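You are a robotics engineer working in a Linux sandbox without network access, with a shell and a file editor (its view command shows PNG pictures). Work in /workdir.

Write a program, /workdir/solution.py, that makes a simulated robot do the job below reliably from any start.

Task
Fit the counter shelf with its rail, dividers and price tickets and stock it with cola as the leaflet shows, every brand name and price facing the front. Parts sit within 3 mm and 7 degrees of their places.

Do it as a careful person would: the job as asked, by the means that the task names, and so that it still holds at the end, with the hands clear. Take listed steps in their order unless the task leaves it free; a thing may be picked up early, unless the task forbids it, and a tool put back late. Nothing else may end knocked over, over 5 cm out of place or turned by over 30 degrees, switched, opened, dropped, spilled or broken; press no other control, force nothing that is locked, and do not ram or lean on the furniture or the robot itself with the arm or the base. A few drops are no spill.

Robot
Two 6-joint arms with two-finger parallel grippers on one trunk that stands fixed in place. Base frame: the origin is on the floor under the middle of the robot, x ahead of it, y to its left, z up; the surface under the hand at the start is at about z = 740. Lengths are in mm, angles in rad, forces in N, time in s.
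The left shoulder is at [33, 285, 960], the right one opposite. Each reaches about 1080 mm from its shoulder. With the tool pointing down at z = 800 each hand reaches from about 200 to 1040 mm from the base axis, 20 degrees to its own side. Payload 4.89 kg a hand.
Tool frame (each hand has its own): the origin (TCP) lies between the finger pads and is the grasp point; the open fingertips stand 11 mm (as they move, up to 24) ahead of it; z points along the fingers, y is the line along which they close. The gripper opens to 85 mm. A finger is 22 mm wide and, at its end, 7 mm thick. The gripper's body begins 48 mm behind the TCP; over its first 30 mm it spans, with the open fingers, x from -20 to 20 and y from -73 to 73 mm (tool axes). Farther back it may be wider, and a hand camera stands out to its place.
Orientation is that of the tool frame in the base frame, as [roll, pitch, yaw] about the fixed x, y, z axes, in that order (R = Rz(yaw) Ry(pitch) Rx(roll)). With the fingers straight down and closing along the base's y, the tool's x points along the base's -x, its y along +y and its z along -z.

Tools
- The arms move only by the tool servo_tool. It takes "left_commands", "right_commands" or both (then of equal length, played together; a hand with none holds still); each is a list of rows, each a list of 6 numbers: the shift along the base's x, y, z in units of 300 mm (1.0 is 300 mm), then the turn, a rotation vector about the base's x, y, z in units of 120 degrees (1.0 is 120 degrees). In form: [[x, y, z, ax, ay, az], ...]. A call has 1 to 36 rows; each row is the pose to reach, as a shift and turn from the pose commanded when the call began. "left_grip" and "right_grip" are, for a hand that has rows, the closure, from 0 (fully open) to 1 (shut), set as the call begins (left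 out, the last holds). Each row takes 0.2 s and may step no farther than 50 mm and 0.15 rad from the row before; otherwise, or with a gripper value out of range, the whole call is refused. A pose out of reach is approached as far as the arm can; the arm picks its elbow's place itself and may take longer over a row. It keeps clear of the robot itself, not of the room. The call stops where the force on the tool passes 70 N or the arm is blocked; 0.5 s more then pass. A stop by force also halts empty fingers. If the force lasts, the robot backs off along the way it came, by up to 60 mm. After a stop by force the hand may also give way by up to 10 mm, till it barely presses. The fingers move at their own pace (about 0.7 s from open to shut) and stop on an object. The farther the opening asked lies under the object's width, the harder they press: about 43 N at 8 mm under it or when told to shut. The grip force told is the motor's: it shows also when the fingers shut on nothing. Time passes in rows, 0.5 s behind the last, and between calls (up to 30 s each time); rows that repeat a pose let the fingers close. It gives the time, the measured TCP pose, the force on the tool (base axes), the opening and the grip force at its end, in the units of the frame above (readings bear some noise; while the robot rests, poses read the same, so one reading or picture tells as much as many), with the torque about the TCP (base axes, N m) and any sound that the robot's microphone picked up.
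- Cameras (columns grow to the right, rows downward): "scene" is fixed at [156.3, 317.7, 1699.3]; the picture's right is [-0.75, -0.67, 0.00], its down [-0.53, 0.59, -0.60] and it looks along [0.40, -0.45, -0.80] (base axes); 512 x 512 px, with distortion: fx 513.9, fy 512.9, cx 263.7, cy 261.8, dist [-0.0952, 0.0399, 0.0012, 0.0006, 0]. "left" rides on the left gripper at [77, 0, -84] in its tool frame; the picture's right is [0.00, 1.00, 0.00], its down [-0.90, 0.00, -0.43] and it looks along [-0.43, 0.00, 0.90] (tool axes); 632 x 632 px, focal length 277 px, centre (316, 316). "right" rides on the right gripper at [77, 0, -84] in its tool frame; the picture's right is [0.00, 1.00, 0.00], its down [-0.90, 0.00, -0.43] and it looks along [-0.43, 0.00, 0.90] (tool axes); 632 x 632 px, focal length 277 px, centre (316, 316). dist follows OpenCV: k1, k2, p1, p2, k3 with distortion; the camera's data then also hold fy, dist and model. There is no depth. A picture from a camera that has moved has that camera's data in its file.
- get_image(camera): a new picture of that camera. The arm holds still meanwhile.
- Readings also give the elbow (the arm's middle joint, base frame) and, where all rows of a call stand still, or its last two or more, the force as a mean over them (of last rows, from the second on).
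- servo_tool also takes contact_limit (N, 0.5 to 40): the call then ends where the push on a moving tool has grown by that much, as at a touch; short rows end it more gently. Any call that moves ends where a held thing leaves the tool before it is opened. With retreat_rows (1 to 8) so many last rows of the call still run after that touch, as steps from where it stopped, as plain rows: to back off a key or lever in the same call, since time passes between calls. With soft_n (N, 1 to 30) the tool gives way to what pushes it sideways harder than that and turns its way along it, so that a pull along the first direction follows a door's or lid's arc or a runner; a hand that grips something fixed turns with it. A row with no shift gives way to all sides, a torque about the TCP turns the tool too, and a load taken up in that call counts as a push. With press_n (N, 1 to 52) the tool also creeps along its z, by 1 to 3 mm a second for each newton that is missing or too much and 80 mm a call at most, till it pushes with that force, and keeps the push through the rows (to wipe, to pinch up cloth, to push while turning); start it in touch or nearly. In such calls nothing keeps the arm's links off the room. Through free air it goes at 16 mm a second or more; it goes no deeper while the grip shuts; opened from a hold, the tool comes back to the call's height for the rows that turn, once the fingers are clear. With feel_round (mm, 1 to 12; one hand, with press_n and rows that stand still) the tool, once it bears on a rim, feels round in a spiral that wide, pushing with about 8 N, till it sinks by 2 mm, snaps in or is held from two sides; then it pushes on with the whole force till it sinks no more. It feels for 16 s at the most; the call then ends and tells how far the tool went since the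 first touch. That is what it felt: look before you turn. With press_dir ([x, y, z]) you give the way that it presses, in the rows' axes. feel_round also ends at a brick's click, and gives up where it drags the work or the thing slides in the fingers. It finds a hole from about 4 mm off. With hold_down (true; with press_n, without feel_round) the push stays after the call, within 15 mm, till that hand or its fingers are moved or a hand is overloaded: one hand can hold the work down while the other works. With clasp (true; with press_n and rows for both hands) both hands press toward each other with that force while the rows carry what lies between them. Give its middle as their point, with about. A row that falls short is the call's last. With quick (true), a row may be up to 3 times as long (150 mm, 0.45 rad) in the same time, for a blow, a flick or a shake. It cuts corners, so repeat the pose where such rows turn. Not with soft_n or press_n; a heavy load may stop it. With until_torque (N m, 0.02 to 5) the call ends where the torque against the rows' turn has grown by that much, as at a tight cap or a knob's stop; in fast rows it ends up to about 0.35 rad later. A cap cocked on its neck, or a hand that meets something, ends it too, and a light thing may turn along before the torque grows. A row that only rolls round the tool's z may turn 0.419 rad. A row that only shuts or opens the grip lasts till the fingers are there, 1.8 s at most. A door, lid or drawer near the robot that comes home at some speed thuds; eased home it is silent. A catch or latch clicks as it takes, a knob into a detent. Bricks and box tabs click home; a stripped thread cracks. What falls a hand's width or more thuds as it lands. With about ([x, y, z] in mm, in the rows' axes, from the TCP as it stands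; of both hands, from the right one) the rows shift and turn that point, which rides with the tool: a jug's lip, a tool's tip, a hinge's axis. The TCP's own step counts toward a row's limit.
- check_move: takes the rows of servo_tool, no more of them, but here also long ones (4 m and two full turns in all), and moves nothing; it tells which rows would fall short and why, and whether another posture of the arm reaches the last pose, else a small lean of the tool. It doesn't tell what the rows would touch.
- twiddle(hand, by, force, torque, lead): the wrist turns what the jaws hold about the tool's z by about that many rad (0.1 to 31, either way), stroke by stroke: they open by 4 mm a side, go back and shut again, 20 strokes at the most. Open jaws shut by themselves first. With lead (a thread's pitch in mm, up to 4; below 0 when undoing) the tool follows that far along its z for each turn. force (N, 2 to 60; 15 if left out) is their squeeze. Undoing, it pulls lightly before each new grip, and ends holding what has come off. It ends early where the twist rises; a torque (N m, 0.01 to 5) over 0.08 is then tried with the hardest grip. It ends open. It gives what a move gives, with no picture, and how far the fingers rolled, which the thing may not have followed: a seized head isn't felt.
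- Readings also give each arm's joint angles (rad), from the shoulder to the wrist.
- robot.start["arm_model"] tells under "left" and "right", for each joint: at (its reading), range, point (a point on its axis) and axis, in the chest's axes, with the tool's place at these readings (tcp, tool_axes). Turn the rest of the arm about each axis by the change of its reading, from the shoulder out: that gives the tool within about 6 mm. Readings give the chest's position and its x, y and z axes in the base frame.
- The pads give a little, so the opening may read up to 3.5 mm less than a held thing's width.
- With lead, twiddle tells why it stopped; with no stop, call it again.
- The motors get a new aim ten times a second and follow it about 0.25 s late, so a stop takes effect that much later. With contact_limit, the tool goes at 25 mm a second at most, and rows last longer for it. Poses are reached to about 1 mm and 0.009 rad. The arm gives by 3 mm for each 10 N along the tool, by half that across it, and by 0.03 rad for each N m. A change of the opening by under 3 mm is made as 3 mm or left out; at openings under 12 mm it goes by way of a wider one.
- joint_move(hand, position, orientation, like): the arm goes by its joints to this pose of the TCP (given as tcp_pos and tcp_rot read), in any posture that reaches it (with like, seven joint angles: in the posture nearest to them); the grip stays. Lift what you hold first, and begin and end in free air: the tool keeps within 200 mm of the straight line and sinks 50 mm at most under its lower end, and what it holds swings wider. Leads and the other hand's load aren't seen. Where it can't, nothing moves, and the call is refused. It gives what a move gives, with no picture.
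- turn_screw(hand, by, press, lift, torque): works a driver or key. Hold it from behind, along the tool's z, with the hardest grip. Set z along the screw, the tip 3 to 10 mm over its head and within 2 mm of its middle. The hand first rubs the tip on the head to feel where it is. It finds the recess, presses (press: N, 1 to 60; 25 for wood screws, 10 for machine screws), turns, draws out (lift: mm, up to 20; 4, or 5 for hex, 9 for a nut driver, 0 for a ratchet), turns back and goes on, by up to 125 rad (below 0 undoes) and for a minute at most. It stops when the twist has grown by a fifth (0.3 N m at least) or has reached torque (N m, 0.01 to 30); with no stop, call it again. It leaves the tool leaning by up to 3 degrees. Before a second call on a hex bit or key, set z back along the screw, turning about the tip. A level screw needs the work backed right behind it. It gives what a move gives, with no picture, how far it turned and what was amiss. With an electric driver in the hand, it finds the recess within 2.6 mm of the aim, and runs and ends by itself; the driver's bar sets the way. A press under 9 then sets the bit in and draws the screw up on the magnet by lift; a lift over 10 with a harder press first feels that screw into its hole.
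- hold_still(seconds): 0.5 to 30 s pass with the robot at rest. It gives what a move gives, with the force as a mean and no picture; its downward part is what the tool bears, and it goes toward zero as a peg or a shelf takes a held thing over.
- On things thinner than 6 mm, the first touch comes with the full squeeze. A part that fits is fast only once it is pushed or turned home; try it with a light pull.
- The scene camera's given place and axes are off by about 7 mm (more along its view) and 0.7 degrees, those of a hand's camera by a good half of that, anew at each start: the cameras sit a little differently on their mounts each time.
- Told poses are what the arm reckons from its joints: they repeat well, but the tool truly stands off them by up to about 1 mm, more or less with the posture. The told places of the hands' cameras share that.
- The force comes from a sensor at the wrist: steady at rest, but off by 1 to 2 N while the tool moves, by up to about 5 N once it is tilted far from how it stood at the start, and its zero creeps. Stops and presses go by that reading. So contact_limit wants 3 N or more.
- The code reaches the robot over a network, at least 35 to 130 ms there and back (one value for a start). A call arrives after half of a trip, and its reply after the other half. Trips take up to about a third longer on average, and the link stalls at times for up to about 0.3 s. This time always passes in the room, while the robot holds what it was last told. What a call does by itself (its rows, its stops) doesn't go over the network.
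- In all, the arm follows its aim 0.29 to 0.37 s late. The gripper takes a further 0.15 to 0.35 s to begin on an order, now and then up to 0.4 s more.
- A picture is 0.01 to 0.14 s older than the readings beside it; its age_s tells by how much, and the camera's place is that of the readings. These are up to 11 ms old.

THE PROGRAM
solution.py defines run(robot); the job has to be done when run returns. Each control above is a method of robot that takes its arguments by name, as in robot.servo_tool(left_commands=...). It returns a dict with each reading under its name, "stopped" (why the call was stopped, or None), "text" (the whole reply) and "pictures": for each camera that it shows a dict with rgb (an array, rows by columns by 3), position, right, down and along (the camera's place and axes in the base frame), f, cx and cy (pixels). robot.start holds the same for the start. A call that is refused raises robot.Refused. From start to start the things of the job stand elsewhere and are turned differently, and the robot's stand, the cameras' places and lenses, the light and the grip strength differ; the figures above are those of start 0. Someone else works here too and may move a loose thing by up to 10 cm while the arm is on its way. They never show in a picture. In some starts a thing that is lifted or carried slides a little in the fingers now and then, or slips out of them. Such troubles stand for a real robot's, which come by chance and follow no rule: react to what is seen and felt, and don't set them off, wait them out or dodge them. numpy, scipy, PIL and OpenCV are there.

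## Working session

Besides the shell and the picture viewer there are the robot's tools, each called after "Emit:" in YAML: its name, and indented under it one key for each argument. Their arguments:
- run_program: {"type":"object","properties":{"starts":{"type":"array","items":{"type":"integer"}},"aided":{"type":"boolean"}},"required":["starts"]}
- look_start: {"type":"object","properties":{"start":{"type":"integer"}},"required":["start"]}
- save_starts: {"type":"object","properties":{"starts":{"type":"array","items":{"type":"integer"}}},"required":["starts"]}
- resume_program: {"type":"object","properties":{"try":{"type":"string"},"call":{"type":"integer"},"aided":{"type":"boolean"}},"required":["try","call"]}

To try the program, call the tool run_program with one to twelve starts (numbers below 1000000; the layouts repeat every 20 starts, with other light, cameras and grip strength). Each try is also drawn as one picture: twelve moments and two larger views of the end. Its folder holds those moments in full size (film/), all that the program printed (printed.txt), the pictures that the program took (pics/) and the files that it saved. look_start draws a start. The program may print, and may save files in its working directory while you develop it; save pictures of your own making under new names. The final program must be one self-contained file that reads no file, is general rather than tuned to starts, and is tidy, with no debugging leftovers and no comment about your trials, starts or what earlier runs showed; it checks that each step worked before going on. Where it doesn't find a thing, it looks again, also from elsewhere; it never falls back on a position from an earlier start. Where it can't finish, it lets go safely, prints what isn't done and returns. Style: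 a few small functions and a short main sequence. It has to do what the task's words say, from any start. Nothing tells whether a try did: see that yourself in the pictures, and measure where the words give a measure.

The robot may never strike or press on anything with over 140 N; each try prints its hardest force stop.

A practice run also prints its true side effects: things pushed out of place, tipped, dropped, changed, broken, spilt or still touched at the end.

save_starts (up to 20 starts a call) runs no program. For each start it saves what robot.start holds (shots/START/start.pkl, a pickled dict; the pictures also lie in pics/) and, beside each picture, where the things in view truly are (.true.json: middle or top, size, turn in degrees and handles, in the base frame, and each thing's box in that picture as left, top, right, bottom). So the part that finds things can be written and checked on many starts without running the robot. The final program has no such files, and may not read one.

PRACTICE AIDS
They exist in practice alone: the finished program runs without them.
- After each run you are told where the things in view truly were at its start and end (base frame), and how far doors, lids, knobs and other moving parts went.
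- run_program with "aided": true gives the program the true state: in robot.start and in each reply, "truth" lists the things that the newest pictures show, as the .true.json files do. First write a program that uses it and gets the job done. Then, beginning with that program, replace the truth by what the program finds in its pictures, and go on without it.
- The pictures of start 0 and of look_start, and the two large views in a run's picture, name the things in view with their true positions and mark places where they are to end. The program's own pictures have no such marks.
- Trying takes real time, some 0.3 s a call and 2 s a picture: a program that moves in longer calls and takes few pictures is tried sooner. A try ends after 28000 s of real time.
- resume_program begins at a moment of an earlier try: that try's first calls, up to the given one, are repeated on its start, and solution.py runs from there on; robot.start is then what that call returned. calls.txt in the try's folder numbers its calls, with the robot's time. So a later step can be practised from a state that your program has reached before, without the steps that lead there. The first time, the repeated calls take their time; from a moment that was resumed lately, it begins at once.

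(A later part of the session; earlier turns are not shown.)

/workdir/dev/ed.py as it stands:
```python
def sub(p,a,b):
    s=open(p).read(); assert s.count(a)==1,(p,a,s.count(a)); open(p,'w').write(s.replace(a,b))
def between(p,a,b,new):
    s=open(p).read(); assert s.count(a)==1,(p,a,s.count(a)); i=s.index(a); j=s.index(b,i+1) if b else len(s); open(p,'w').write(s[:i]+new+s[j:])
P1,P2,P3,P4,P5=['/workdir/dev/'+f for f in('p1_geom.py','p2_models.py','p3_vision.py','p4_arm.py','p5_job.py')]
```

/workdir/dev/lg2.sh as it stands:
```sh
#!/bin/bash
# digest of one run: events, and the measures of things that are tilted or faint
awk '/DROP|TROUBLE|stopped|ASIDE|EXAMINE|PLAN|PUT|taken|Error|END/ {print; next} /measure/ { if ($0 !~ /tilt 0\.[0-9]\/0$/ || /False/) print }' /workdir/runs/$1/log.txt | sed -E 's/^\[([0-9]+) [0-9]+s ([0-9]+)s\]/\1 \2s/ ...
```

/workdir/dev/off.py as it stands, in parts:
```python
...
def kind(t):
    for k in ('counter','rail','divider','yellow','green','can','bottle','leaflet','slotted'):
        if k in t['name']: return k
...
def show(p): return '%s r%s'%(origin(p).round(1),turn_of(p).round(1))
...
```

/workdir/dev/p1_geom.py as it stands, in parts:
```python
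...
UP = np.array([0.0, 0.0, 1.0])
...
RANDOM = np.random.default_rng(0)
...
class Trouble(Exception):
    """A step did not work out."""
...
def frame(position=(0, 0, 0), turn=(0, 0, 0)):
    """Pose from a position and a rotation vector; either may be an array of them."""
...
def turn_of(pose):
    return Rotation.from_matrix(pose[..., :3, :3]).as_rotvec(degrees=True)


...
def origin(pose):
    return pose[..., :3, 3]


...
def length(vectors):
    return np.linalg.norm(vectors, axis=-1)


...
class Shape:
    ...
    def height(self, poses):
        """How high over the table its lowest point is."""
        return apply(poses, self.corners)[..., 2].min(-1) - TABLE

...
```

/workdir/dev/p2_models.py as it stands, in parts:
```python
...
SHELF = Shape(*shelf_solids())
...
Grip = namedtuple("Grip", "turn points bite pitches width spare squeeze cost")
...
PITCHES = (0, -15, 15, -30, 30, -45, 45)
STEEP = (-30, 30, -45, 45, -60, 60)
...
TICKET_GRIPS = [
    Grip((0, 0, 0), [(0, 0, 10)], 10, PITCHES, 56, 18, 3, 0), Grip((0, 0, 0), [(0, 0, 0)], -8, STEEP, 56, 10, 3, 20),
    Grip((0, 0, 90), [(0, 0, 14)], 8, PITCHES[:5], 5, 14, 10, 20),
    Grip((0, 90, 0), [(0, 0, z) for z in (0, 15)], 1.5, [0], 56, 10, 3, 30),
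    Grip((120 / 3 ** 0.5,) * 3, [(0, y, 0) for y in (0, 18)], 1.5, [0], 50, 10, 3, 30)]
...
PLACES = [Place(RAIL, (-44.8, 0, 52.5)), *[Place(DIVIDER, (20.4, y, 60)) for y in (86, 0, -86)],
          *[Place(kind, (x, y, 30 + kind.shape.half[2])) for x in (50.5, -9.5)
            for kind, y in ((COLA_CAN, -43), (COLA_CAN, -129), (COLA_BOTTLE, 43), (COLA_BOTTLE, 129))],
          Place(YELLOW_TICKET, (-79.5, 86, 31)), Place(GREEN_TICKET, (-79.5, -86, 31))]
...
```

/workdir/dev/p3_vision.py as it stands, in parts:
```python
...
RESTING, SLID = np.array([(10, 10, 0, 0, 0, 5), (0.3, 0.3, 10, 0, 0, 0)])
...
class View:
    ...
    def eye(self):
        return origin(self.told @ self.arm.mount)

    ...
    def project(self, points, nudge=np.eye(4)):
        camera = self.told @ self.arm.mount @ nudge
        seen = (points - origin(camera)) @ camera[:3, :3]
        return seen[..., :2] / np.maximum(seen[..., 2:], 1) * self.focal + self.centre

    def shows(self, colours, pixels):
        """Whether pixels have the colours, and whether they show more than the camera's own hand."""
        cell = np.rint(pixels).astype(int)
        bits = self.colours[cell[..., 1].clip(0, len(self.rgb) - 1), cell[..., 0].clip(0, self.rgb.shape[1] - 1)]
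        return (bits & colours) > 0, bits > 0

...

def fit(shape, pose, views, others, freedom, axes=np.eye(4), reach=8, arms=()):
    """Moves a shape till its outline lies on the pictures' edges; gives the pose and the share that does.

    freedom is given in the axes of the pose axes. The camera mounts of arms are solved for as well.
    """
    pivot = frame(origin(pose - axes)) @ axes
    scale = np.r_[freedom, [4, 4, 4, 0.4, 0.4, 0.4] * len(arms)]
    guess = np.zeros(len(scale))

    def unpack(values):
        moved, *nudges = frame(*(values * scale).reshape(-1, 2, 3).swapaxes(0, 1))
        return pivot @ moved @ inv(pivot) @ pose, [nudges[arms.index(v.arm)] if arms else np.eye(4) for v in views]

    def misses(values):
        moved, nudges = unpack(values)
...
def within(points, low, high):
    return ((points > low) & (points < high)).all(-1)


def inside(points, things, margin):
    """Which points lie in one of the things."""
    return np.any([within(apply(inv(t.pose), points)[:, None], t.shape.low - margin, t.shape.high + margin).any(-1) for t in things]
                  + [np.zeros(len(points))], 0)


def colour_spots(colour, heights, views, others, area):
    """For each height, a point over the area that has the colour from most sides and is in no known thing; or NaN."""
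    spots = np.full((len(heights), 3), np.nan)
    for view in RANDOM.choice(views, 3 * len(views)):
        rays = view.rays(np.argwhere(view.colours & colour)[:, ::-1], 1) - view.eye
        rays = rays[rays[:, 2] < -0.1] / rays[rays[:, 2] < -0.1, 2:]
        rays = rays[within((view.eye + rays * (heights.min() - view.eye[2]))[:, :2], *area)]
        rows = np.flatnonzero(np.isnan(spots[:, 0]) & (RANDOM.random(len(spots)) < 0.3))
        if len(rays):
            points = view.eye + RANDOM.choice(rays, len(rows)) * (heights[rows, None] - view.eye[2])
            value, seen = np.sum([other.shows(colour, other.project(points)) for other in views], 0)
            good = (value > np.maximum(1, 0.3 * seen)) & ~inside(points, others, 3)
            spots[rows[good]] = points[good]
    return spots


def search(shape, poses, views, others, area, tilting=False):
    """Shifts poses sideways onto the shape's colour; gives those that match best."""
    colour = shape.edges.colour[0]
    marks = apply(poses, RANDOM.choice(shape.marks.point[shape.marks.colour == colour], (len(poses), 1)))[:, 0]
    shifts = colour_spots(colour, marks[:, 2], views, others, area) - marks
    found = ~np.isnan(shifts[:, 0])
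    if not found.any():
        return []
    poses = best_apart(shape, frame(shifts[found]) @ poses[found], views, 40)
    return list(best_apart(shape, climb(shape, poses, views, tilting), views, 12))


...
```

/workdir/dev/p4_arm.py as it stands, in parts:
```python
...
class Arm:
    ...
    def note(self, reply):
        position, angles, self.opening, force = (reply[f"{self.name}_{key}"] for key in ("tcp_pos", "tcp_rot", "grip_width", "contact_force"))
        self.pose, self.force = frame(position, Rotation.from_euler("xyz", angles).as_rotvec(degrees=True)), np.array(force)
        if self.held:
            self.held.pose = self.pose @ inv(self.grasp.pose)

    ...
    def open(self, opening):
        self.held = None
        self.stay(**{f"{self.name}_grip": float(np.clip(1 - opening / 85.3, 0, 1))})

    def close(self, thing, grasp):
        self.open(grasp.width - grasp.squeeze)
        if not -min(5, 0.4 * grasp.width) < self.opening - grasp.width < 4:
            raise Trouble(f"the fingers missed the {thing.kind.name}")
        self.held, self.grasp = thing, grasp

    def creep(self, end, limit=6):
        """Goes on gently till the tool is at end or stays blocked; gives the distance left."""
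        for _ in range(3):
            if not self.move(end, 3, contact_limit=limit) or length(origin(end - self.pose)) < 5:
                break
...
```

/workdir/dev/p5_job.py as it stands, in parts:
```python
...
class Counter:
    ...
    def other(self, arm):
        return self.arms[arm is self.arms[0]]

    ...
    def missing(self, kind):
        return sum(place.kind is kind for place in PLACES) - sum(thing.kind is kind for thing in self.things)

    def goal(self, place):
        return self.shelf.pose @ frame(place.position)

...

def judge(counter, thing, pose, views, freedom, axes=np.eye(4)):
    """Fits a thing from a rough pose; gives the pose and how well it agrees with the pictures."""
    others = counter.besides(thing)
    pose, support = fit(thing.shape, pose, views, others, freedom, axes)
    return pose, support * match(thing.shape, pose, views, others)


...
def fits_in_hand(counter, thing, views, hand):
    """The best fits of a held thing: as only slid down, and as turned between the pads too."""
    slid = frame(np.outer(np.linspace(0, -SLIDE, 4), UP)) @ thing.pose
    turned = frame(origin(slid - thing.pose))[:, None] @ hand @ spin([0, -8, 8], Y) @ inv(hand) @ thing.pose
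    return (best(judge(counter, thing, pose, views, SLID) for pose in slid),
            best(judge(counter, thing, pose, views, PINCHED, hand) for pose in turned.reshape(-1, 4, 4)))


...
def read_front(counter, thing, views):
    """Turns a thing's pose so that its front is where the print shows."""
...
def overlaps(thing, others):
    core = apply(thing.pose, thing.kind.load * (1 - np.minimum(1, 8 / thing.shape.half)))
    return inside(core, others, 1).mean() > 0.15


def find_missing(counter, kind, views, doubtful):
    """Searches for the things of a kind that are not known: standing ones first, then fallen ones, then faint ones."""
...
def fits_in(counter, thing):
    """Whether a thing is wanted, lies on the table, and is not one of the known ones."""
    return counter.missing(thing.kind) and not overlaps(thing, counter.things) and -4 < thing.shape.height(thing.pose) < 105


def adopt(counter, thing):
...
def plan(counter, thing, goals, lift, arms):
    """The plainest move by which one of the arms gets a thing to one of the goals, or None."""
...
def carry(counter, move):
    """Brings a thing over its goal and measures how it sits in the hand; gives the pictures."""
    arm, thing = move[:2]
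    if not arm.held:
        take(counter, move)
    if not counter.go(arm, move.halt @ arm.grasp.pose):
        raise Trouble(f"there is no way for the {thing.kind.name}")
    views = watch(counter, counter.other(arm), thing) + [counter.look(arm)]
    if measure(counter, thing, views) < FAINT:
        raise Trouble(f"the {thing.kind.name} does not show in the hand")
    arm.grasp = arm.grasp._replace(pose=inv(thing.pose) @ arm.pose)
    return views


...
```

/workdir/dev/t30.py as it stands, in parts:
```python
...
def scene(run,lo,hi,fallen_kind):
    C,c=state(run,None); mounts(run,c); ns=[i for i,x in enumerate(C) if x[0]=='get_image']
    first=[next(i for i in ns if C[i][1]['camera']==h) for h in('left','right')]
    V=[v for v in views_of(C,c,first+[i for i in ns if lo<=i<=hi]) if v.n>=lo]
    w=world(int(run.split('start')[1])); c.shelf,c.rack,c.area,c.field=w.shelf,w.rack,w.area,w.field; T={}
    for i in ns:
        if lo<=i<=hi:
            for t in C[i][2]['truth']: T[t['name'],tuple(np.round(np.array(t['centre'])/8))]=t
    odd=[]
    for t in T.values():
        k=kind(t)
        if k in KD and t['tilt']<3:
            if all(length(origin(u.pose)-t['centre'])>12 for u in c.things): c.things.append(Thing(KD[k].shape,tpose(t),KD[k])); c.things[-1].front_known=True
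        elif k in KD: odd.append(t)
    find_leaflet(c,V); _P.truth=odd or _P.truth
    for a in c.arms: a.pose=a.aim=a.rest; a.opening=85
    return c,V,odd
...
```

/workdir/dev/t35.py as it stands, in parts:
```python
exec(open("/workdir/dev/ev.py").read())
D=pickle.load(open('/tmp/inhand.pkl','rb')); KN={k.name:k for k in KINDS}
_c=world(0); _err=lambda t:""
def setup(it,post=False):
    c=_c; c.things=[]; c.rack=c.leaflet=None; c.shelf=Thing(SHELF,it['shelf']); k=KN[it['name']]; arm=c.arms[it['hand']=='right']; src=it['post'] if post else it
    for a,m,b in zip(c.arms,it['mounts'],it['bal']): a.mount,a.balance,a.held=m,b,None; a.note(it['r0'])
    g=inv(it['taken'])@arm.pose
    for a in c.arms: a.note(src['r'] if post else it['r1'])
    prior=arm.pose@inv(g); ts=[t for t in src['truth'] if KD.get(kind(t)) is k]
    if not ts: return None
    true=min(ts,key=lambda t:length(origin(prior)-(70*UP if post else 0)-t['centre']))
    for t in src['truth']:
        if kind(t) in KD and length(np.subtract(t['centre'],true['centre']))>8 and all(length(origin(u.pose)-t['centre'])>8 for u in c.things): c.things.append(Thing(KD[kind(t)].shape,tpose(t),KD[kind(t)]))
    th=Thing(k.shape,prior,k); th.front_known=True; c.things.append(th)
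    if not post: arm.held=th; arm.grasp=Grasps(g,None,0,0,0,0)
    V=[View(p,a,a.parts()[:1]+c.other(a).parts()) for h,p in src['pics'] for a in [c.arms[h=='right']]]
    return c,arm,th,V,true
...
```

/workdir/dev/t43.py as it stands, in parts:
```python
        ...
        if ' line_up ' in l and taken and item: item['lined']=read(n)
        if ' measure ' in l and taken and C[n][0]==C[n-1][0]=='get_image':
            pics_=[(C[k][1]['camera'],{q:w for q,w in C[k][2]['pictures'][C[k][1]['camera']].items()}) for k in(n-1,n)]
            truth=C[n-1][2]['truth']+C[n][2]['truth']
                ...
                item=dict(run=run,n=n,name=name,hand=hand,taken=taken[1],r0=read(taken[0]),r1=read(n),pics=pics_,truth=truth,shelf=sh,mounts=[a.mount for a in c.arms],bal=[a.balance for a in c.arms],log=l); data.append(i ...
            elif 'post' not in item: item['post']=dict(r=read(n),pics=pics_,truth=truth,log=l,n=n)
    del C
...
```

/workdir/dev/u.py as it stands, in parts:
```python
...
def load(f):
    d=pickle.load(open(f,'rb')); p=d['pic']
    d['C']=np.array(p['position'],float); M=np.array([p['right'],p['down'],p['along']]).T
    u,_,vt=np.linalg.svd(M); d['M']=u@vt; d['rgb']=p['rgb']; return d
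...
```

View /workdir/pics/a.png

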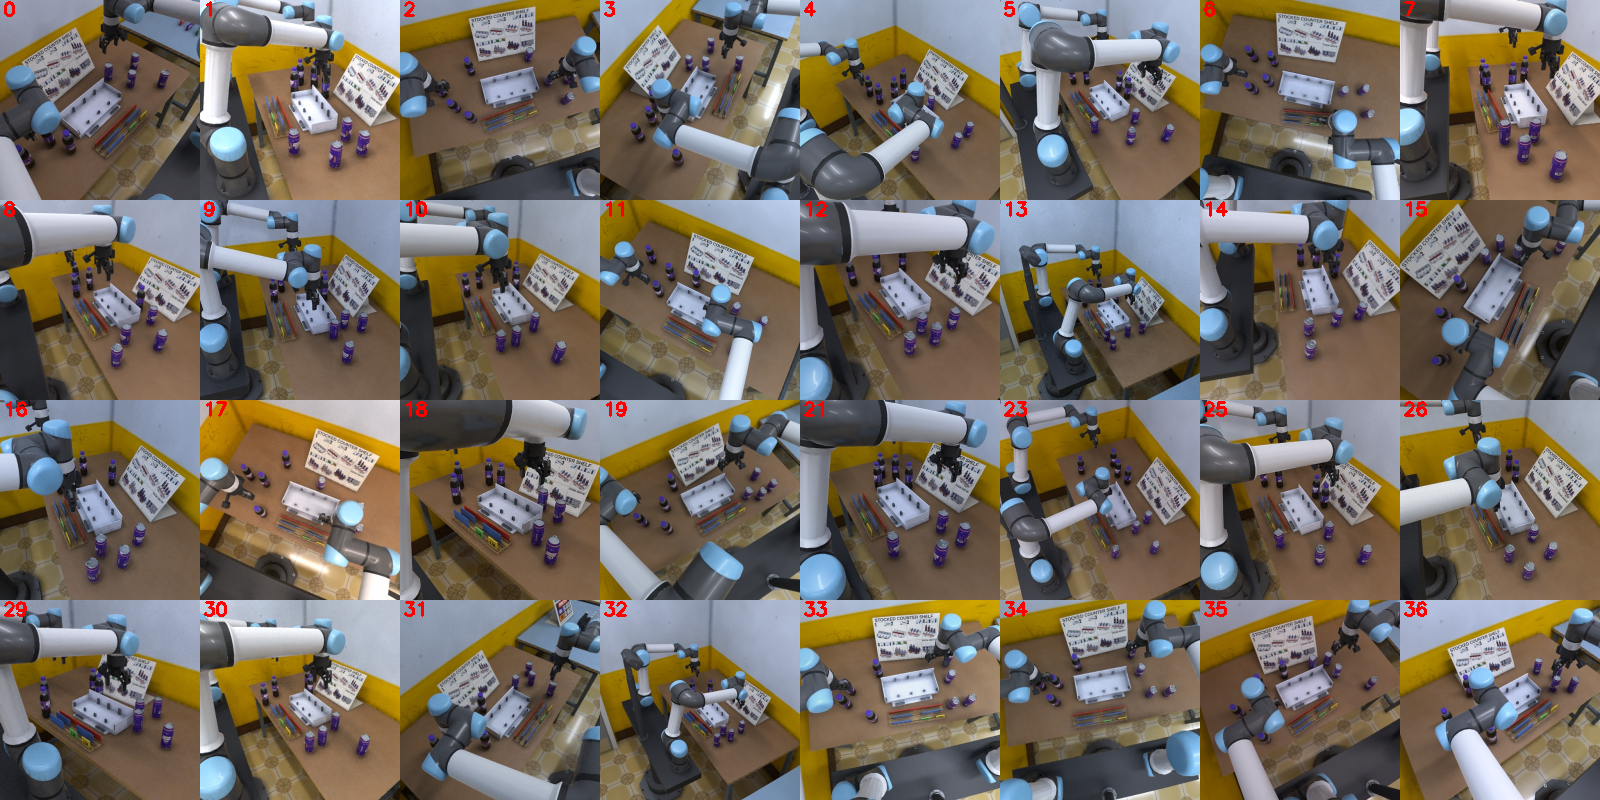

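```bash
cd /workdir/dev; python - <<'E'
from ed import *
between(P3,"def colour_spots(","def search(",'''def colour_rays(view, colour, height, area):
    """Rays through the pixels of a colour over an area, but not through patches that spread far beyond it, like a wall."""
    patches = cv2.connectedComponents(view.colours & colour)[1]
    rays, patch = view.rays(np.argwhere(patches)[:, ::-1], 1) - view.eye, patches[patches > 0]
    rays /= np.minimum(rays[:, 2:], -0.01)
    over = within((view.eye + rays * (height - view.eye[2]))[:, :2], *area)
    return rays[over & (np.bincount(patch, over) > 0.3 * np.bincount(patch))[patch]]


def colour_spots(colour, heights, views, others, area):
    """For each height, a point over the area that has the colour from most sides and is in no known thing; or NaN."""
    spots = np.full((len(heights), 3), np.nan)
    for view in RANDOM.choice(views, 3 * len(views)):
        rays = colour_rays(view, colour, heights.min(), area)
        rows = np.flatnonzero(np.isnan(spots[:, 0]) & (RANDOM.random(len(spots)) < 0.3))
        if len(rays):
            points = view.eye + RANDOM.choice(rays, len(rows)) * (heights[rows, None] - view.eye[2])
            value, seen = np.sum([other.shows(colour, other.project(points)) for other in views], 0)
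            good = (value > np.maximum(1, 0.3 * seen)) & ~inside(points, others, 3)
            spots[rows[good]] = points[good]
    return spots


''')
sub(P3,"def fit(shape, pose, views, others, freedom, axes=np.eye(4), reach=8, arms=()):","def fit(shape, pose, views, others, freedom, pivot=None, reach=8, arms=()):")
sub(P3,"""    freedom is given in the axes of the pose axes. The camera mounts of arms are solved for as well.
    \"\"\"
    pivot = frame(origin(pose - axes)) @ axes
""","""    freedom is meant about the pivot, or else the shape's middle. The camera mounts of arms are solved for as well.
    \"\"\"
    pivot = frame(origin(pose)) if pivot is None else pivot
""")
sub(P5,"def judge(counter, thing, pose, views, freedom, axes=np.eye(4)):","def judge(counter, thing, pose, views, freedom, pivot=None):")
sub(P5,"fit(thing.shape, pose, views, others, freedom, axes)","fit(thing.shape, pose, views, others, freedom, pivot)")
sub(P5,"judge(counter, thing, pose, views, SLID) for","judge(counter, thing, pose, views, SLID, frame(origin(hand))) for")
sub(P2,"""    Grip((0, 0, 0), [(0, 0, 10)], 10, PITCHES, 56, 18, 3, 0), Grip((0, 0, 0), [(0, 0, 0)], -8, STEEP, 56, 10, 3, 20),
""","""    Grip((0, 0, 0), [(0, 0, 10)], 10, PITCHES, 56, 18, 3, 0),
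    Grip((0, 0, 0), [(0, 0, 0)], -8, STEEP[:4], 56, 10, 3, 20), Grip((0, 0, 0), [(0, 0, 0)], -4.5, STEEP[4:], 56, 10, 3, 30),
""")
sub(P5,"""    \"\"\"Whether a thing is wanted, lies on the table, and is not one of the known ones.\"\"\"
    return counter.missing(thing.kind) and not overlaps(thing, counter.things) and -4 < thing.shape.height(thing.pose) < 105
""","""    \"\"\"Whether a thing is wanted, lies on the table, and is not one of the known ones.\"\"\"
    on_table = within(origin(thing.pose)[:2], *counter.area) and -4 < thing.shape.height(thing.pose) < 105
    return counter.missing(thing.kind) and on_table and not overlaps(thing, counter.things)
""")
sub(P5,"""            return None
    raise Trouble(f"no {place""","""            return None
    for thing in things:
        thing.score = 0
    raise Trouble(f"no {place""")
E
sed -i "s#D=pickle.load(open('/tmp/inhand.pkl','rb'))#D=pickle.load(open(os.environ.get('DS','/tmp/inhand20.pkl'),'rb'))#" t35.py
cat > t44.py <<'E'
exec(open("/workdir/dev/t35.py").read().split("if __name__")[0]); _log=lambda *a:None
VAR=[(0.3,0),(0.3,0.3),(0.3,0.6),(0.6,0.3),(1,0),(0.3,1.2),(2,0)]
res={}
for it in D:
    if it['name']!=sys.argv[1] or 'lined' not in it or 'post' not in it: continue
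    s=setup(it)
    if not s: continue
    c,arm,th,V,true=s; ts=[t for t in it['truth']+it['post']['truth'] if 'counter' in t['name']]
    if length(origin(th.pose)-true['centre'])>4 or not ts: continue
    se=origin(fit(SHELF,c.shelf.pose,V,c.things,0.3*RESTING)[0])-ts[0]['centre']
    hand=arm.pose; p0=th.pose; held=arm.held; arm.held=None; arm.note(it['lined']); low=arm.pose; arm.note(it['r1']); arm.held=held
    f0=low@inv(hand)@p0; ends=[t for t in it['post']['truth'] if KD.get(kind(t)) is th.kind]
    if not ends: continue
    end=min(ends,key=lambda t:length(origin(f0)-t['centre']))
    for v in VAR:
        pose,_=judge(c,th,p0,V,np.array([v[0],v[0],10,v[1],v[1],0]),frame(origin(hand)))
        th.pose=pose; 
        if th.kind.artwork: read_front(c,th,V)
        p=low@inv(hand)@th.pose; foot=origin(p@frame(-th.shape.half[2]*UP))
        yaw=(end['yaw']+90-np.degrees(np.arctan2(p[1,0],p[0,0]))+180)%360-180
        res.setdefault(v,[]).append(np.r_[(end['centre']-foot+se)[:2],yaw])
for v,e in res.items():
    e=np.array(e); print(sys.argv[1],v,len(e),'mean',e.mean(0).round(2),'sd',e.std(0).round(2),'worst',np.sort(length(e[:,:2]))[-4:].round(1),np.sort(abs(e[:,2]))[-3:].round(1))
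E
(python t44.py bottle > /tmp/a0.txt 2>&1 &  python t44.py can > /tmp/a1.txt 2>&1; wait); cat /tmp/a0.txt /tmp/a1.txt
```

```text
(no output)
```

```bash
cd /workdir/dev; grep -n "lined" t43.py | cut -c1-200; python - <<'E'
import pickle
D=pickle.load(open('/tmp/inhand20.pkl','rb')); print([(d['name'],'lined' in d,'post' in d) for d in D[:14]])
E
grep -n "python t43\|t43" /dev/null; sed -n 100,104p ../runs/020_start36/log.txt | cut -c1-100
```

```text
23:        if ' line_up ' in l and taken and item: item['lined']=read(n)
[('rail', True, False), ('divider', True, False), ('divider', True, False), ('divider', True, False), ('can', True, False), ('can', True, False), ('bottle', True, False), ('bottle', True, False), ('bottle', True, False), ('bottle', True, False), ('can', True, False), ('can', True, False), ('bottle', True, False), ('bottle', True, False)]
[341 723s 1246s]   measure bottle 0.31 [705.7  42.9 948.2] r[-0.3  0.3 -1. ] [0.31, 0.31, 0.28, 0.03
[341 723s 1247s]   shelf [727.5  -0.2 740. ] r[0.  0.  0.1] 0.82 ERR [ 0.5 -0.2  0. ] yaw 0.1 tilt 0
[345 731s 1256s]   line_up [1.3 1.3 0.1] [ 0.3 -0.3 -0.2] -> [ 0.  -0.5 -0.1] [-0.1 -0.  -0.2] 1
[351 741s 1267s]   shelf [727.3  -0.4 740. ] r[0.  0.  0.1] 0.79 ERR [ 0.3 -0.4  0. ] yaw 0.1 tilt 0
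[351 741s 1268s]   measure bottle 0.34 [718.9  44.6 868. ] r[-0.  -0.   3.1] [0.35, 0.35, 0.31, 0.34
```

```bash
cd /workdir/dev; python - <<'E'
s=open('/workdir/dev/t43.py').read()
s=s.replace("        if ' measure ' in l and taken and C[n][0]==C[n-1][0]=='get_image':\n","        if ' measure ' in l and taken:\n            n=max(k for k in range(n+1) if C[k][0]=='get_image')\n            if C[n-1][0]!='get_image': continue\n")
s=s.replace("item['post']=dict(r=read(n),pics=pics_,","item['post']=dict(r=read(n),pics=None,")
open('/workdir/dev/t43.py','w').write(s)
E
python t43.py; (python t44.py bottle > /tmp/a0.txt 2>&1 &  python t44.py can > /tmp/a1.txt 2>&1; wait); cat /tmp/a0.txt /tmp/a1.txt
```

```text
179
bottle (0.3, 0) 58 mean [-0.22  0.07  0.88] sd [0.74 0.72 1.68] worst [1.8 1.8 1.9 1.9] [3.9 3.9 4.2]
bottle (0.3, 0.3) 58 mean [-0.06  0.33  1.21] sd [0.91 0.82 1.75] worst [2.1 2.3 2.4 2.7] [4.4 4.9 4.9]
bottle (0.3, 0.6) 58 mean [0.14 0.52 1.52] sd [1.3  1.05 1.93] worst [3.1 3.2 3.7 4. ] [5.2 5.4 5.9]
bottle (0.6, 0.3) 58 mean [-0.01  0.32  1.26] sd [0.89 0.82 1.77] worst [2.2 2.3 2.6 2.7] [4.6 4.9 4.9]
bottle (1, 0) 58 mean [-0.42  0.06  0.87] sd [0.83 0.78 1.94] worst [2.2 2.2 2.2 2.2] [4.4 4.6 4.9]
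bottle (0.3, 1.2) 58 mean [0.14 0.62 1.75] sd [2.04 1.18 1.9 ] worst [ 4.   4.2  4.6 10.1] [5.4 5.7 5.9]
bottle (2, 0) 58 mean [-0.46  0.04  0.88] sd [0.85 0.81 2.04] worst [2.2 2.2 2.3 2.4] [4.6 4.9 4.9]
can (0.3, 0) 48 mean [-0.37 -0.12  0.42] sd [0.65 0.54 0.91] worst [1.6 1.8 1.9 2.1] [2.1 2.2 2.4]
can (0.3, 0.3) 48 mean [-0.06 -0.1   0.52] sd [0.61 0.58 0.98] worst [1.4 1.4 1.5 1.9] [2.2 2.4 2.9]
can (0.3, 0.6) 48 mean [ 0.11 -0.1   0.41] sd [0.69 0.71 1.21] worst [1.6 1.8 1.8 1.9] [2.2 3.4 3.9]
can (0.6, 0.3) 48 mean [-0.05 -0.08  0.42] sd [0.7  0.57 0.88] worst [1.4 1.5 1.5 1.9] [2.1 2.2 2.4]
can (1, 0) 48 mean [-0.38 -0.14  0.25] sd [0.87 0.62 0.93] worst [2.1 2.2 2.2 2.2] [1.9 2.  2.2]
can (0.3, 1.2) 48 mean [ 0.2  -0.09  0.52] sd [0.75 0.81 1.41] worst [1.8 2.  2.1 2.3] [3.1 3.4 4.9]
can (2, 0) 48 mean [-0.39 -0.14  0.25] sd [0.91 0.64 0.93] worst [2.1 2.2 2.2 2.3] [1.9 2.  2.2]
```

```bash
cd /workdir/dev; cat > t44.py <<'E'
exec(open("/workdir/dev/t35.py").read().split("if __name__")[0]); _log=lambda *a:None
# which parts of the tool's deviation at the grip are kept: x y z rx ry rz
VAR={'nominal':(0,0,0,0,0,0),'raw':(1,1,1,1,1,1),'plane':(1,0,1,0,1,0),'plane+rx':(1,0,1,1,1,0),'plane+rxz':(1,0,1,1,1,1),'plane+y':(1,1,1,0,1,1)}
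res={}; devs=[]
for it in D:
    if it['name'].split()[-1] not in sys.argv[1:] or 'lined' not in it or 'post' not in it: continue
    s=setup(it)
    if not s: continue
    c,arm,th,V,true=s; ts=[t for t in it['truth']+it['post']['truth'] if 'counter' in t['name']]; name=it['name'].split()[-1]
    if length(origin(th.pose)-true['centre'])>4 or not ts: continue
    se=origin(fit(SHELF,c.shelf.pose,V,c.things,0.3*RESTING)[0])-ts[0]['centre']; se[2]=0
    hand=arm.pose; g=arm.grasp.pose; held=arm.held; arm.held=None; arm.note(it['lined']); low=arm.pose; arm.note(it['r1']); arm.held=held
    G=th.kind.grasps.pose; d=inv(G)@g; k=(length(origin(d))+length(turn_of(d))).argmin(); dev=np.r_[origin(d[k]),turn_of(d[k])]; devs.append(dev)
    f0=low@inv(g); ends=[t for t in it['post']['truth'] if KD.get(kind(t)) is th.kind]
    if not ends: continue
    end=min(ends,key=lambda t:length(origin(f0)-t['centre']))
    for v,keep in VAR.items():
      for look in (0,1):
        p0=hand@inv(G[k]@frame(*(dev*keep).reshape(2,3))); th.pose=p0
        if look:
            th.pose,_=judge(c,th,p0,V,SLID,frame(origin(hand)))
            if th.kind.artwork: read_front(c,th,V)
        p=low@inv(hand)@th.pose; foot=origin(p@frame(-th.shape.half[2]*UP))
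        yaw=(end['yaw']+90-np.degrees(np.arctan2(p[1,0],p[0,0]))+180)%360-180
        res.setdefault((name,v,look),[]).append(np.r_[(end['centre']-foot+se)[:2],yaw] if th.shape.round else np.r_[(true['centre']-origin(th.pose)+se)[:2],0])
print('dev',np.mean(devs,0).round(2),np.std(devs,0).round(2))
for v,e in res.items():
    e=np.array(e); print(v,len(e),'mean',e.mean(0).round(2),'sd',e.std(0).round(2),'worst',np.sort(length(e[:,:2]))[-4:].round(1),np.sort(abs(e[:,2]))[-3:].round(1))
E
(python t44.py bottle > /tmp/a0.txt 2>&1 &  python t44.py can divider > /tmp/a1.txt 2>&1; wait); cat /tmp/a0.txt /tmp/a1.txt
```

```text
dev [-0.09  0.11  0.06  0.04  0.12 -0.14] [0.54 0.43 0.44 0.3  0.21 0.25]
('bottle', 'nominal', 0) 58 mean [0.25 0.13 0.48] sd [1.12 1.21 1.37] worst [3.  3.  3.5 4. ] [4.  4.1 4.8]
('bottle', 'nominal', 1) 58 mean [0.11 0.16 1.04] sd [1.04 1.07 1.72] worst [2.6 2.7 3.3 3.5] [3.7 3.8 4.7]
('bottle', 'raw', 0) 58 mean [-0.06  0.07  0.62] sd [0.72 0.73 1.35] worst [1.7 1.8 2.  2.3] [4.  4.  4.9]
('bottle', 'raw', 1) 58 mean [-0.22  0.07  0.88] sd [0.74 0.72 1.68] worst [1.8 1.8 1.9 1.9] [3.9 3.9 4.2]
('bottle', 'plane', 0) 58 mean [-0.06  0.1   0.48] sd [0.7  1.22 1.37] worst [2.5 2.7 2.7 3.8] [4.  4.1 4.8]
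('bottle', 'plane', 1) 58 mean [-0.22  0.13  0.76] sd [0.73 1.09 1.83] worst [2.4 2.5 2.6 3.3] [3.9 4.1 4.7]
('bottle', 'plane+rx', 0) 58 mean [-0.07 -0.05  0.48] sd [0.71 0.83 1.37] worst [1.8 1.8 2.  2. ] [4.  4.1 4.8]
('bottle', 'plane+rx', 1) 58 mean [-0.24  0.    0.61] sd [0.73 0.78 1.7 ] worst [1.8 1.8 2.  2. ] [3.7 3.8 3.8]
('bottle', 'plane+rxz', 0) 58 mean [-0.07 -0.05  0.62] sd [0.71 0.83 1.35] worst [1.8 1.8 2.  2. ] [4.  4.  4.9]
('bottle', 'plane+rxz', 1) 58 mean [-0.24  0.01  0.69] sd [0.73 0.78 1.7 ] worst [1.8 1.8 2.  2. ] [3.4 3.9 4.1]
('bottle', 'plane+y', 0) 58 mean [-0.05  0.22  0.62] sd [0.7  1.15 1.35] worst [2.3 2.5 2.7 3.8] [4.  4.  4.9]
('bottle', 'plane+y', 1) 58 mean [-0.21  0.21  1.  ] sd [0.72 1.03 1.76] worst [2.3 2.3 2.3 3.3] [3.9 4.1 4.2]
dev [-0.02 -0.01  0.04 -0.01  0.02  0.07] [0.38 0.37 0.36 0.19 0.17 0.22]
('divider', 'nominal', 0) 36 mean [0.08 0.02 0.  ] sd [0.65 0.52 0.  ] worst [1.3 1.3 1.3 1.6] [0. 0. 0.]
('divider', 'nominal', 1) 36 mean [ 0.11 -0.05  0.  ] sd [0.55 0.42 0.  ] worst [1.  1.  1.  1.1] [0. 0. 0.]
('divider', 'raw', 0) 36 mean [0.08 0.06 0.  ] sd [0.48 0.64 0.  ] worst [1.2 1.3 1.8 1.8] [0. 0. 0.]
('divider', 'raw', 1) 36 mean [ 0.11 -0.    0.  ] sd [0.42 0.51 0.  ] worst [1.  1.1 1.1 1.2] [0. 0. 0.]
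('divider', 'plane', 0) 36 mean [0.08 0.02 0.  ] sd [0.48 0.52 0.  ] worst [1.2 1.2 1.2 1.5] [0. 0. 0.]
('divider', 'plane', 1) 36 mean [ 0.11 -0.04  0.  ] sd [0.42 0.42 0.  ] worst [0.9 0.9 1.  1. ] [0. 0. 0.]
('divider', 'plane+rx', 0) 36 mean [0.08 0.02 0.  ] sd [0.48 0.53 0.  ] worst [1.2 1.2 1.2 1.5] [0. 0. 0.]
('divider', 'plane+rx', 1) 36 mean [ 0.11 -0.04  0.  ] sd [0.42 0.43 0.  ] worst [0.9 0.9 1.  1. ] [0. 0. 0.]
('divider', 'plane+rxz', 0) 36 mean [0.08 0.02 0.  ] sd [0.48 0.52 0.  ] worst [1.2 1.2 1.2 1.5] [0. 0. 0.]
('divider', 'plane+rxz', 1) 36 mean [ 0.11 -0.05  0.  ] sd [0.42 0.44 0.  ] worst [0.9 0.9 1.  1. ] [0. 0. 0.]
('divider', 'plane+y', 0) 36 mean [0.08 0.07 0.  ] sd [0.48 0.64 0.  ] worst [1.2 1.3 1.8 1.8] [0. 0. 0.]
('divider', 'plane+y', 1) 36 mean [0.11 0.01 0.  ] sd [0.42 0.5  0.  ] worst [1.  1.  1.1 1.2] [0. 0. 0.]
('can', 'nominal', 0) 48 mean [-0.29 -0.09  0.69] sd [0.72 0.74 0.71] worst [1.8 2.  2.1 2.2] [2.  2.1 2.3]
('can', 'nominal', 1) 48 mean [-0.31 -0.12  0.33] sd [0.73 0.69 1.14] worst [1.8 1.8 2.1 2.4] [2.  2.1 3. ]
('can', 'raw', 0) 48 mean [-0.33 -0.12  0.58] sd [0.57 0.65 0.72] worst [1.6 1.6 2.  2.1] [1.8 1.8 1.8]
('can', 'raw', 1) 48 mean [-0.37 -0.12  0.42] sd [0.65 0.54 0.91] worst [1.6 1.8 1.9 2.1] [2.1 2.2 2.4]
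('can', 'plane', 0) 48 mean [-0.33 -0.11  0.69] sd [0.62 0.73 0.71] worst [2.  2.  2.1 2.2] [2.  2.1 2.3]
('can', 'plane', 1) 48 mean [-0.38 -0.16  0.29] sd [0.71 0.7  1.17] worst [1.9 2.  2.1 2.3] [2.4 2.9 3. ]
('can', 'plane+rx', 0) 48 mean [-0.33 -0.07  0.69] sd [0.57 0.63 0.71] worst [1.5 1.6 2.1 2.1] [2.  2.1 2.3]
('can', 'plane+rx', 1) 48 mean [-0.37 -0.13  0.29] sd [0.67 0.58 0.94] worst [1.6 1.8 2.  2.1] [2.  2.  2.1]
('can', 'plane+rxz', 0) 48 mean [-0.34 -0.07  0.58] sd [0.57 0.63 0.72] worst [1.5 1.6 2.1 2.1] [1.8 1.8 1.8]
('can', 'plane+rxz', 1) 48 mean [-0.37 -0.12  0.29] sd [0.67 0.58 0.91] worst [1.6 1.8 2.  2.1] [1.9 2.1 2.2]
('can', 'plane+y', 0) 48 mean [-0.33 -0.16  0.58] sd [0.62 0.72 0.72] worst [1.8 1.9 2.1 2.1] [1.8 1.8 1.8]
('can', 'plane+y', 1) 48 mean [-0.38 -0.16  0.37] sd [0.69 0.64 1.09] worst [1.8 1.9 1.9 2.1] [2.2 3.  3.1]
```

```bash
cd /workdir/dev; python - <<'E'
from ed import *
sub(P4,"""            raise Trouble(f"the fingers missed the {thing.kind.name}")
        self.held, self.grasp = thing, grasp
""","""            raise Trouble(f"the fingers missed the {thing.kind.name}")
        self.hold(thing, grasp)

    def hold(self, thing, grasp):
        \"\"\"From now on the thing rides with the tool, just as the two stand.\"\"\"
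        self.held, self.grasp = thing, grasp._replace(pose=inv(thing.pose) @ self.pose)
""")
sub(P5,"    arm.grasp = arm.grasp._replace(pose=inv(thing.pose) @ arm.pose)\n","    arm.hold(thing, arm.grasp)\n")
E
sed -i "s/w=world(int(run.split('start')\[1\]))/w=world(int(run.split('start')[1])%20)/" t30.py
cat > t45.py <<'E'
exec(open("/workdir/dev/t30.py").read().split("if __name__")[0])
for run,lo,hi,k in eval(sys.argv[1]):
    c,V,odd=scene(run,lo,hi,k); print(run,odd[0]); c.things=[t for t in c.things if length(origin(t.pose)-odd[0]['centre'])>10]
    t=time.time(); find_missing(c,KD[k],V,[]); print(show(c.things[-1].pose),time.time()-t)
    th=c.things[-1]; th.front_known=True; pl=[p for p in PLACES if p.kind is th.kind][0]
    for _ in range(3):
        m=plan(c,th,c.goal(pl)@th.kind.symmetries,th.kind.lift,c.arms)
E
python t45.py "[('020_start36',500,539,'yellow'),('020_start36',565,604,'yellow')]" | cut -c1-200; for s in 23 29 32; do ./lg2.sh 020_start$s 150 | grep -A14 -E 'slipped' | grep -v -E '^--' | head -40; echo; done
```

```text
[537 6s]   leaflet [995.6   3.7 740. ] r[ 0.   0.  -1.2] 0.88
020_start36 {'name': 'yellow price ticket', 'centre': [579.0, 303.0, 742.0], 'size': [56.0, 5.0, 50.0], 'yaw': -120.0, 'tilt': 90, 'foot_top_z': [740.0, 745.0]}
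278 1066s TROUBLE the can slipped out support 0.61
327 1188s PLAN can [518.4 -399 807 ] r[-0 -0 -137.5] ('right', 'tilts 0 0', 53.0, '[667.3 -92.9 837 ] r[0 0 0]')
334 1218s taken [518.5 -399.4 807 ] r[-0 -0 -137.5] 0.66 52.4 ERR [-0.5 -0.4 0 ] yaw -1.5 tilt 0.0/0
352 1265s PUT can [0.37]
352 1267s PLAN can [777.2 -476.2 807 ] r[-0 0 -109.3] ('right', 'tilts 0 0', 53.0, '[667.5 -179.1 837 ] r[0 0 0.1]')
360 1282s taken [777.3 -476.9 807 ] r[-0 0 -109.3] 0.65 52.8 ERR [-0.7 -0.9 0 ] yaw -1.3 tilt 0.0/0
379 1332s PUT can [0.51]
379 1337s PLAN bottle [565.1 388.1 838 ] r[-0 0 177] ('left', 'tilts 0 0', 30.0, '[667.3 -7.2 868 ] r[0 0 -0]')
389 1357s taken [565.3 388.6 838 ] r[-0 0 177] 0.45 31.2 ERR [0.3 -0.4 0 ] yaw -2.0 tilt 0.0/0
408 1409s PUT bottle [0.57]
408 1411s PLAN bottle [845.1 363.4 838 ] r[0 -0 85.4] ('left', 'tilts 0 0', 30.0, '[667.2 78.9 868 ] r[0 0 0]')
415 1422s taken [845.5 363.8 838 ] r[0 -0 85.4] 0.43 31.2 ERR [0.5 -0.2 -0 ] yaw -1.6 tilt 0.0/0
432 1464s PUT bottle [0.4]
432 1467s PLAN yellow ticket [476.7 -304.7 773 ] r[0 0 3.7] ('right', 'tilts 0 0', 56.0, '[597.4 35.8 771 ] r[0 0 0.1]')
440 1483s taken [476.8 -304.1 773 ] r[0 0 3.7] 0.81 55.9 ERR [-0.2 -0.1 0 ] yaw -0.3 tilt 0.0/0
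441 1489s TROUBLE the yellow ticket slipped out support 0.81
489 1639s PLAN yellow ticket [477 -307.2 773 ] r[0 -0 3.9] ('left', 'tilts 0 0', 56.0, '[597.5 36 771 ] r[0 0 -0]')
496 1670s taken [476.5 -307.2 773 ] r[0 -0 3.8] 0.81 55.9 ERR [-0.5 -0.2 0 ] yaw -0.2 tilt 0.0/0
516 1712s PUT yellow ticket [0.22]
516 1713s PLAN green ticket [470.3 -209.5 773 ] r[-0 -0 3.8] ('right', 'tilts 0 0', 56.0, '[597.5 -136.3 771 ] r[0 0 0.1]')
525 1729s taken [470.1 -209.3 773 ] r[-0 -0 3.7] 0.77 55.9 ERR [0.1 -0.3 0 ] yaw -0.3 tilt 0.0/0
543 1767s PUT green ticket [0.1]
590 1866s END

227 971s TROUBLE the bottle slipped out support 0.52
273 1117s PLAN bottle [770.5 43.7 838 ] r[0 0 179.5] ('left', 'tilts 0 0', 30.0, '[678 -57.2 868 ] r[0 0 -0.1]')
281 1150s taken [770.4 43.3 838 ] r[0 0 179.5] 0.44 31.4 ERR [0.4 0.3 0 ] yaw 0.5 tilt 0.0/0
301 1230s PUT bottle [0.51]
301 1259s PLAN bottle [800.5 129.3 838 ] r[0 0 160.8] ('left', 'tilts 0 0', 30.0, '[677.9 29.2 868 ] r[0 0 -0]')
308 1279s taken [800.6 128.8 838 ] r[0 0 160.8] 0.52 30.4 ERR [0.6 -0.2 0 ] yaw -0.2 tilt 0.0/0
328 1353s PUT bottle [0.15]
328 1378s PLAN can [861.3 -337.2 807 ] r[0 -0 -162] ('right', 'tilts 0 0', 53.0, '[617.7 -143 837 ] r[0 0 -0.1]')
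337 1402s taken [859.7 -337 807 ] r[0 -0 -162] 0.62 52.8 ERR [-1.3 -1 0 ] yaw -0.0 tilt 0.0/0
338 1441s stopped: stopped in row 5 (right hand): the held thing left the tool; the commanded pose is now the measured one
338 1441s TROUBLE the can slipped out support 0.62
387 1621s PLAN can [861.2 -337.5 807 ] r[-0 -0 -163.5] ('right', 'tilts 0 0', 53.0, '[617.8 -143.2 837 ] r[0 0 -0]')
395 1655s taken [860.7 -337.4 807 ] r[-0 -0 -163.5] 0.59 52.5 ERR [-0.3 -0.4 0 ] yaw -1.5 tilt 0.0/0
415 1725s PUT can [0.34]
415 1725s PLAN can [671.8 -520.9 807 ] r[-0 -0 20.9] ('right', 'tilts 0 0', 53.0, '[617.2 -229 837 ] r[0 0 -0.2]')
423 1737s taken [672.4 -518.9 807 ] r[-0 -0 20.9] 0.66 52.8 ERR [1.4 1.1 -0 ] yaw -1.1 tilt 0.0/1
429 1753s measure can 0.49 [604.3 -228.3 917.3] r[0.3 0.2 1.8] [0.49, 0.41, 0.13, 0.08, 0.5] lead 34 2 ERR [0.3 1.7 0.3] yaw 0.8 tilt 0.3/1
440 1772s PUT can [0.64]
440 1780s PLAN bottle [421.6 134.1 838 ] r[0 -0 111.7] ('right', 'tilts 0 0', 30.0, '[618 -56.9 868 ] r[0 0 -0]')
448 1795s taken [420.4 135.1 838 ] r[0 -0 111.7] 0.58 31.4 ERR [-0.6 1.1 0 ] yaw 0.7 tilt 0.0/0
455 1821s measure bottle 0.30 [605.6 -56.8 948.3] r[0.2 0.1 2.9] [0.3, 0.3, 0.05, 0.05, 0.31] lead 10 2 ERR [0.6 1.2 -0.7] yaw 2.9 tilt 0.2/1
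466 1841s TROUBLE the bottle is not where it was put support 0.51
510 1927s PLAN bottle [616.5 -59.7 868 ] r[0 0 -3.1] ('left', 'tilts 0 0', 30.0, '[618 -57.3 868 ] r[0 0 -0.1]')
516 1948s taken [616.3 -60 868 ] r[0 0 -3.1] 0.29 30.4 ERR [0.3 -0 -0 ] yaw -0.1 tilt 0.0/0
532 1977s PUT bottle [0.2]

81 485s TROUBLE the divider slipped out support 0.82
129 596s measure divider 0.63 [393.7 34 778 ] r[-0 -0 97.4] [0.66, 0.66, 0.63, 0.63] 14 ERR [2.7 1 0 ] yaw 0.4 tilt 0.0/5
129 599s PLAN divider [393.7 34 778 ] r[-0 -0 97.4] ('right', 'tilts 0 0', 4.0, '[597.9 86.4 800 ] r[0 0 0]')
136 629s taken [393.3 34.6 778 ] r[-0 -0 97.5] 0.86 4.0 ERR [1.3 0.6 0 ] yaw 0.5 tilt 0.0/0
157 685s PUT divider [0.45]
157 693s PLAN divider [412.6 -148.6 778 ] r[0 0 97.3] ('right', 'tilts 0 0', 4.0, '[598.4 0.8 800 ] r[0 0 0]')
165 711s taken [413.7 -148.5 778 ] r[0 0 96.5] 0.78 4.0 ERR [0.7 0.5 0 ] yaw -0.5 tilt 0.0/0
186 772s PUT divider [0.43]
186 777s PLAN divider [352.3 36.7 778 ] r[0 0 97.6] ('left', 'tilts 0 0', 4.0, '[598.2 -85.4 800 ] r[0 0 0]')
193 794s TROUBLE a divider has moved support 0.71
242 911s measure divider 0.46 [360.5 38.1 778 ] r[-0 -0 96.8] [0.62, 0.62, 0.46, 0.46] 14 ERR [2.5 0.1 0 ] yaw -0.2 tilt 0.0/4
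242 931s PLAN divider [360.5 38.1 778 ] r[-0 -0 96.8] ('right', 'tilts 0 0', 4.0, '[598.1 -85.5 800 ] r[0 0 0]')
249 959s taken [360.2 38.4 778 ] r[-0 -0 96.7] 0.59 4.0 ERR [0.2 0.4 0 ] yaw -0.3 tilt 0.0/0
268 1011s PUT divider [0.5]
268 1032s PLAN can [537.2 -279.5 807 ] r[-0 0 163.2] ('right', 'tilts 0 0', 53.0, '[628.1 -42.3 837 ] r[0 0 0]')
Traceback (most recent call last):
  File "/workdir/dev/t45.py", line 4, in <module>
    t=time.time(); find_missing(c,KD[k],V,[]); print(show(c.things[-1].pose),time.time()-t)
                   ~~~~~~~~~~~~^^^^^^^^^^^^^^
  File "/workdir/dev/p5_job.py", line 265, in find_missing
    poses = search(kind.shape, kind.shape.grounded(poses, RANDOM.choice(levels, 4000)), views, counter.besides(), area, tilting)
  File "/workdir/dev/p3_vision.py", line 218, in search
    shifts = colour_spots(colour, marks[:, 2], views, others, area) - marks
             ~~~~~~~~~~~~^^^^^^^^^^^^^^^^^^^^^^^^^^^^^^^^^^^^^^^^^^
  File "/workdir/dev/p3_vision.py", line 204, in colour_spots
    rays = colour_rays(view, colour, heights.min(), area)
  File "/workdir/dev/p3_vision.py", line 193, in colour_rays
    patches = cv2.connectedComponents(view.colours & colour)[1]
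              ~~~~~~~~~~~~~~~~~~~~~~~^^^^^^^^^^^^^^^^^^^^^^^
cv2.error: OpenCV(4.12.0) /io/opencv/modules/imgproc/src/connectedcomponents.cpp:5632: error: (-215:Assertion failed) iDepth == CV_8U || iDepth == CV_8S in function 'connectedComponents_sub1'
```

```bash
cd /workdir/dev; python - <<'E'
from ed import *
sub(P3,"cv2.connectedComponents(view.colours & colour)[1]","cv2.connectedComponents(view.colours & int(colour))[1]")
E
python t45.py "[('020_start36',500,539,'yellow'),('020_start36',565,604,'yellow')]" | cut -c1-200; cat t40.py; python t40.py 020
```

```text
[537 7s]   leaflet [995.6   3.7 740. ] r[ 0.   0.  -1.2] 0.88
020_start36 {'name': 'yellow price ticket', 'centre': [579.0, 303.0, 742.0], 'size': [56.0, 5.0, 50.0], 'yaw': -120.0, 'tilt': 90, 'foot_top_z': [740.0, 745.0]}
[537 13s]   measure yellow ticket 0.63 [579.6 302.4 742.5] r[ 23.5  87.7 -23.5] [0.79, 0.79, 0.62, 0.63, 0.41] lead 170 14 ERR [ 0.6 -0.6  0.5] yaw 101.2 tilt 90.0/90
[579.6 302.4 742.5] r[ 23.5  87.7 -23.5] 6.454555511474609
[537 15s] PLAN yellow ticket [579.6 302.4 742.5] r[ 23.5  87.7 -23.5] ('left', 'tilts 30 59', 56.0, '[647.5  86.  771. ] r[0. 0. 0.]')
[537 17s] PLAN yellow ticket [579.6 302.4 742.5] r[ 23.5  87.7 -23.5] ('left', 'tilts 30 59', 56.0, '[647.5  86.  771. ] r[0. 0. 0.]')
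[537 19s] PLAN yellow ticket [579.6 302.4 742.5] r[ 23.5  87.7 -23.5] ('left', 'tilts 30 59', 56.0, '[647.5  86.  771. ] r[0. 0. 0.]')
[602 25s]   leaflet [995.6   4.  740. ] r[ 0.   0.  -1.2] 0.88
020_start36 {'name': 'yellow price ticket', 'centre': [579.0, 303.0, 742.0], 'size': [56.0, 5.0, 50.0], 'yaw': -120.0, 'tilt': 90, 'foot_top_z': [740.0, 745.0]}
[602 32s]   measure yellow ticket 0.65 [579.8 302.3 742.5] r[ 23.6  87.7 -23.6] [0.78, 0.77, 0.65, 0.65, 0.42] lead 193 14 ERR [ 0.8 -0.7  0.5] yaw 30.0 tilt 90.0/90
[579.8 302.3 742.5] r[ 23.6  87.7 -23.6] 6.511138439178467
[602 34s] PLAN yellow ticket [579.8 302.3 742.5] r[ 23.6  87.7 -23.6] ('left', 'tilts 30 59', 56.0, '[647.5  86.  771. ] r[0. 0. 0.]')
[602 35s] PLAN yellow ticket [579.8 302.3 742.5] r[ 23.6  87.7 -23.6] ('left', 'tilts 30 59', 56.0, '[647.5  86.  771. ] r[0. 0. 0.]')
[602 37s] PLAN yellow ticket [579.8 302.3 742.5] r[ 23.6  87.7 -23.6] ('left', 'tilts 30 59', 56.0, '[647.5  86.  771. ] r[0. 0. 0.]')
from off import *
# things seen on the table at spots where none stood at the start
LY=layouts()
for d in sorted(sum((glob.glob(f'/workdir/runs/{a}_start*') for a in sys.argv[1:]),[])):
    run=os.path.basename(d); C=calls(run); known=[(kind(t),np.array(t['centre'])) for t in LY[int(run.split('start')[1])%20]]; out=[]
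    sh=[c for k,c in known if k=='counter'][0]
    for i,(n,kw,r) in enumerate(C):
        if n=='servo_tool': hands=[np.array(r[h+'_tcp_pos']) for h in('left','right')]
        for t in (r.get('truth') or []) if n=='get_image' else []:
            k,c=kind(t),np.array(t['centre'])
            if k!='counter' and (abs(c-sh)[:2]<(95,180)).all() or min(length(h-c) for h in hands)<130: continue
            if all(kk!=k or length(cc-c)>6 for kk,cc in known):
                if any(kk==k for kk,_ in known): out.append('%d %s %s'%(i,k,c.astype(int)))
                known.append((k,c))
    print(run,out[:9])
020_start21 []
020_start23 []
020_start25 []
020_start26 []
020_start29 []
020_start30 []
020_start31 []
020_start32 ['141 divider [358  38 778]', '254 slotted [406 -57 750]']
020_start33 []
020_start34 []
020_start35 []
020_start36 ['502 yellow [579 303 742]', '764 yellow [583 311 742]']
```

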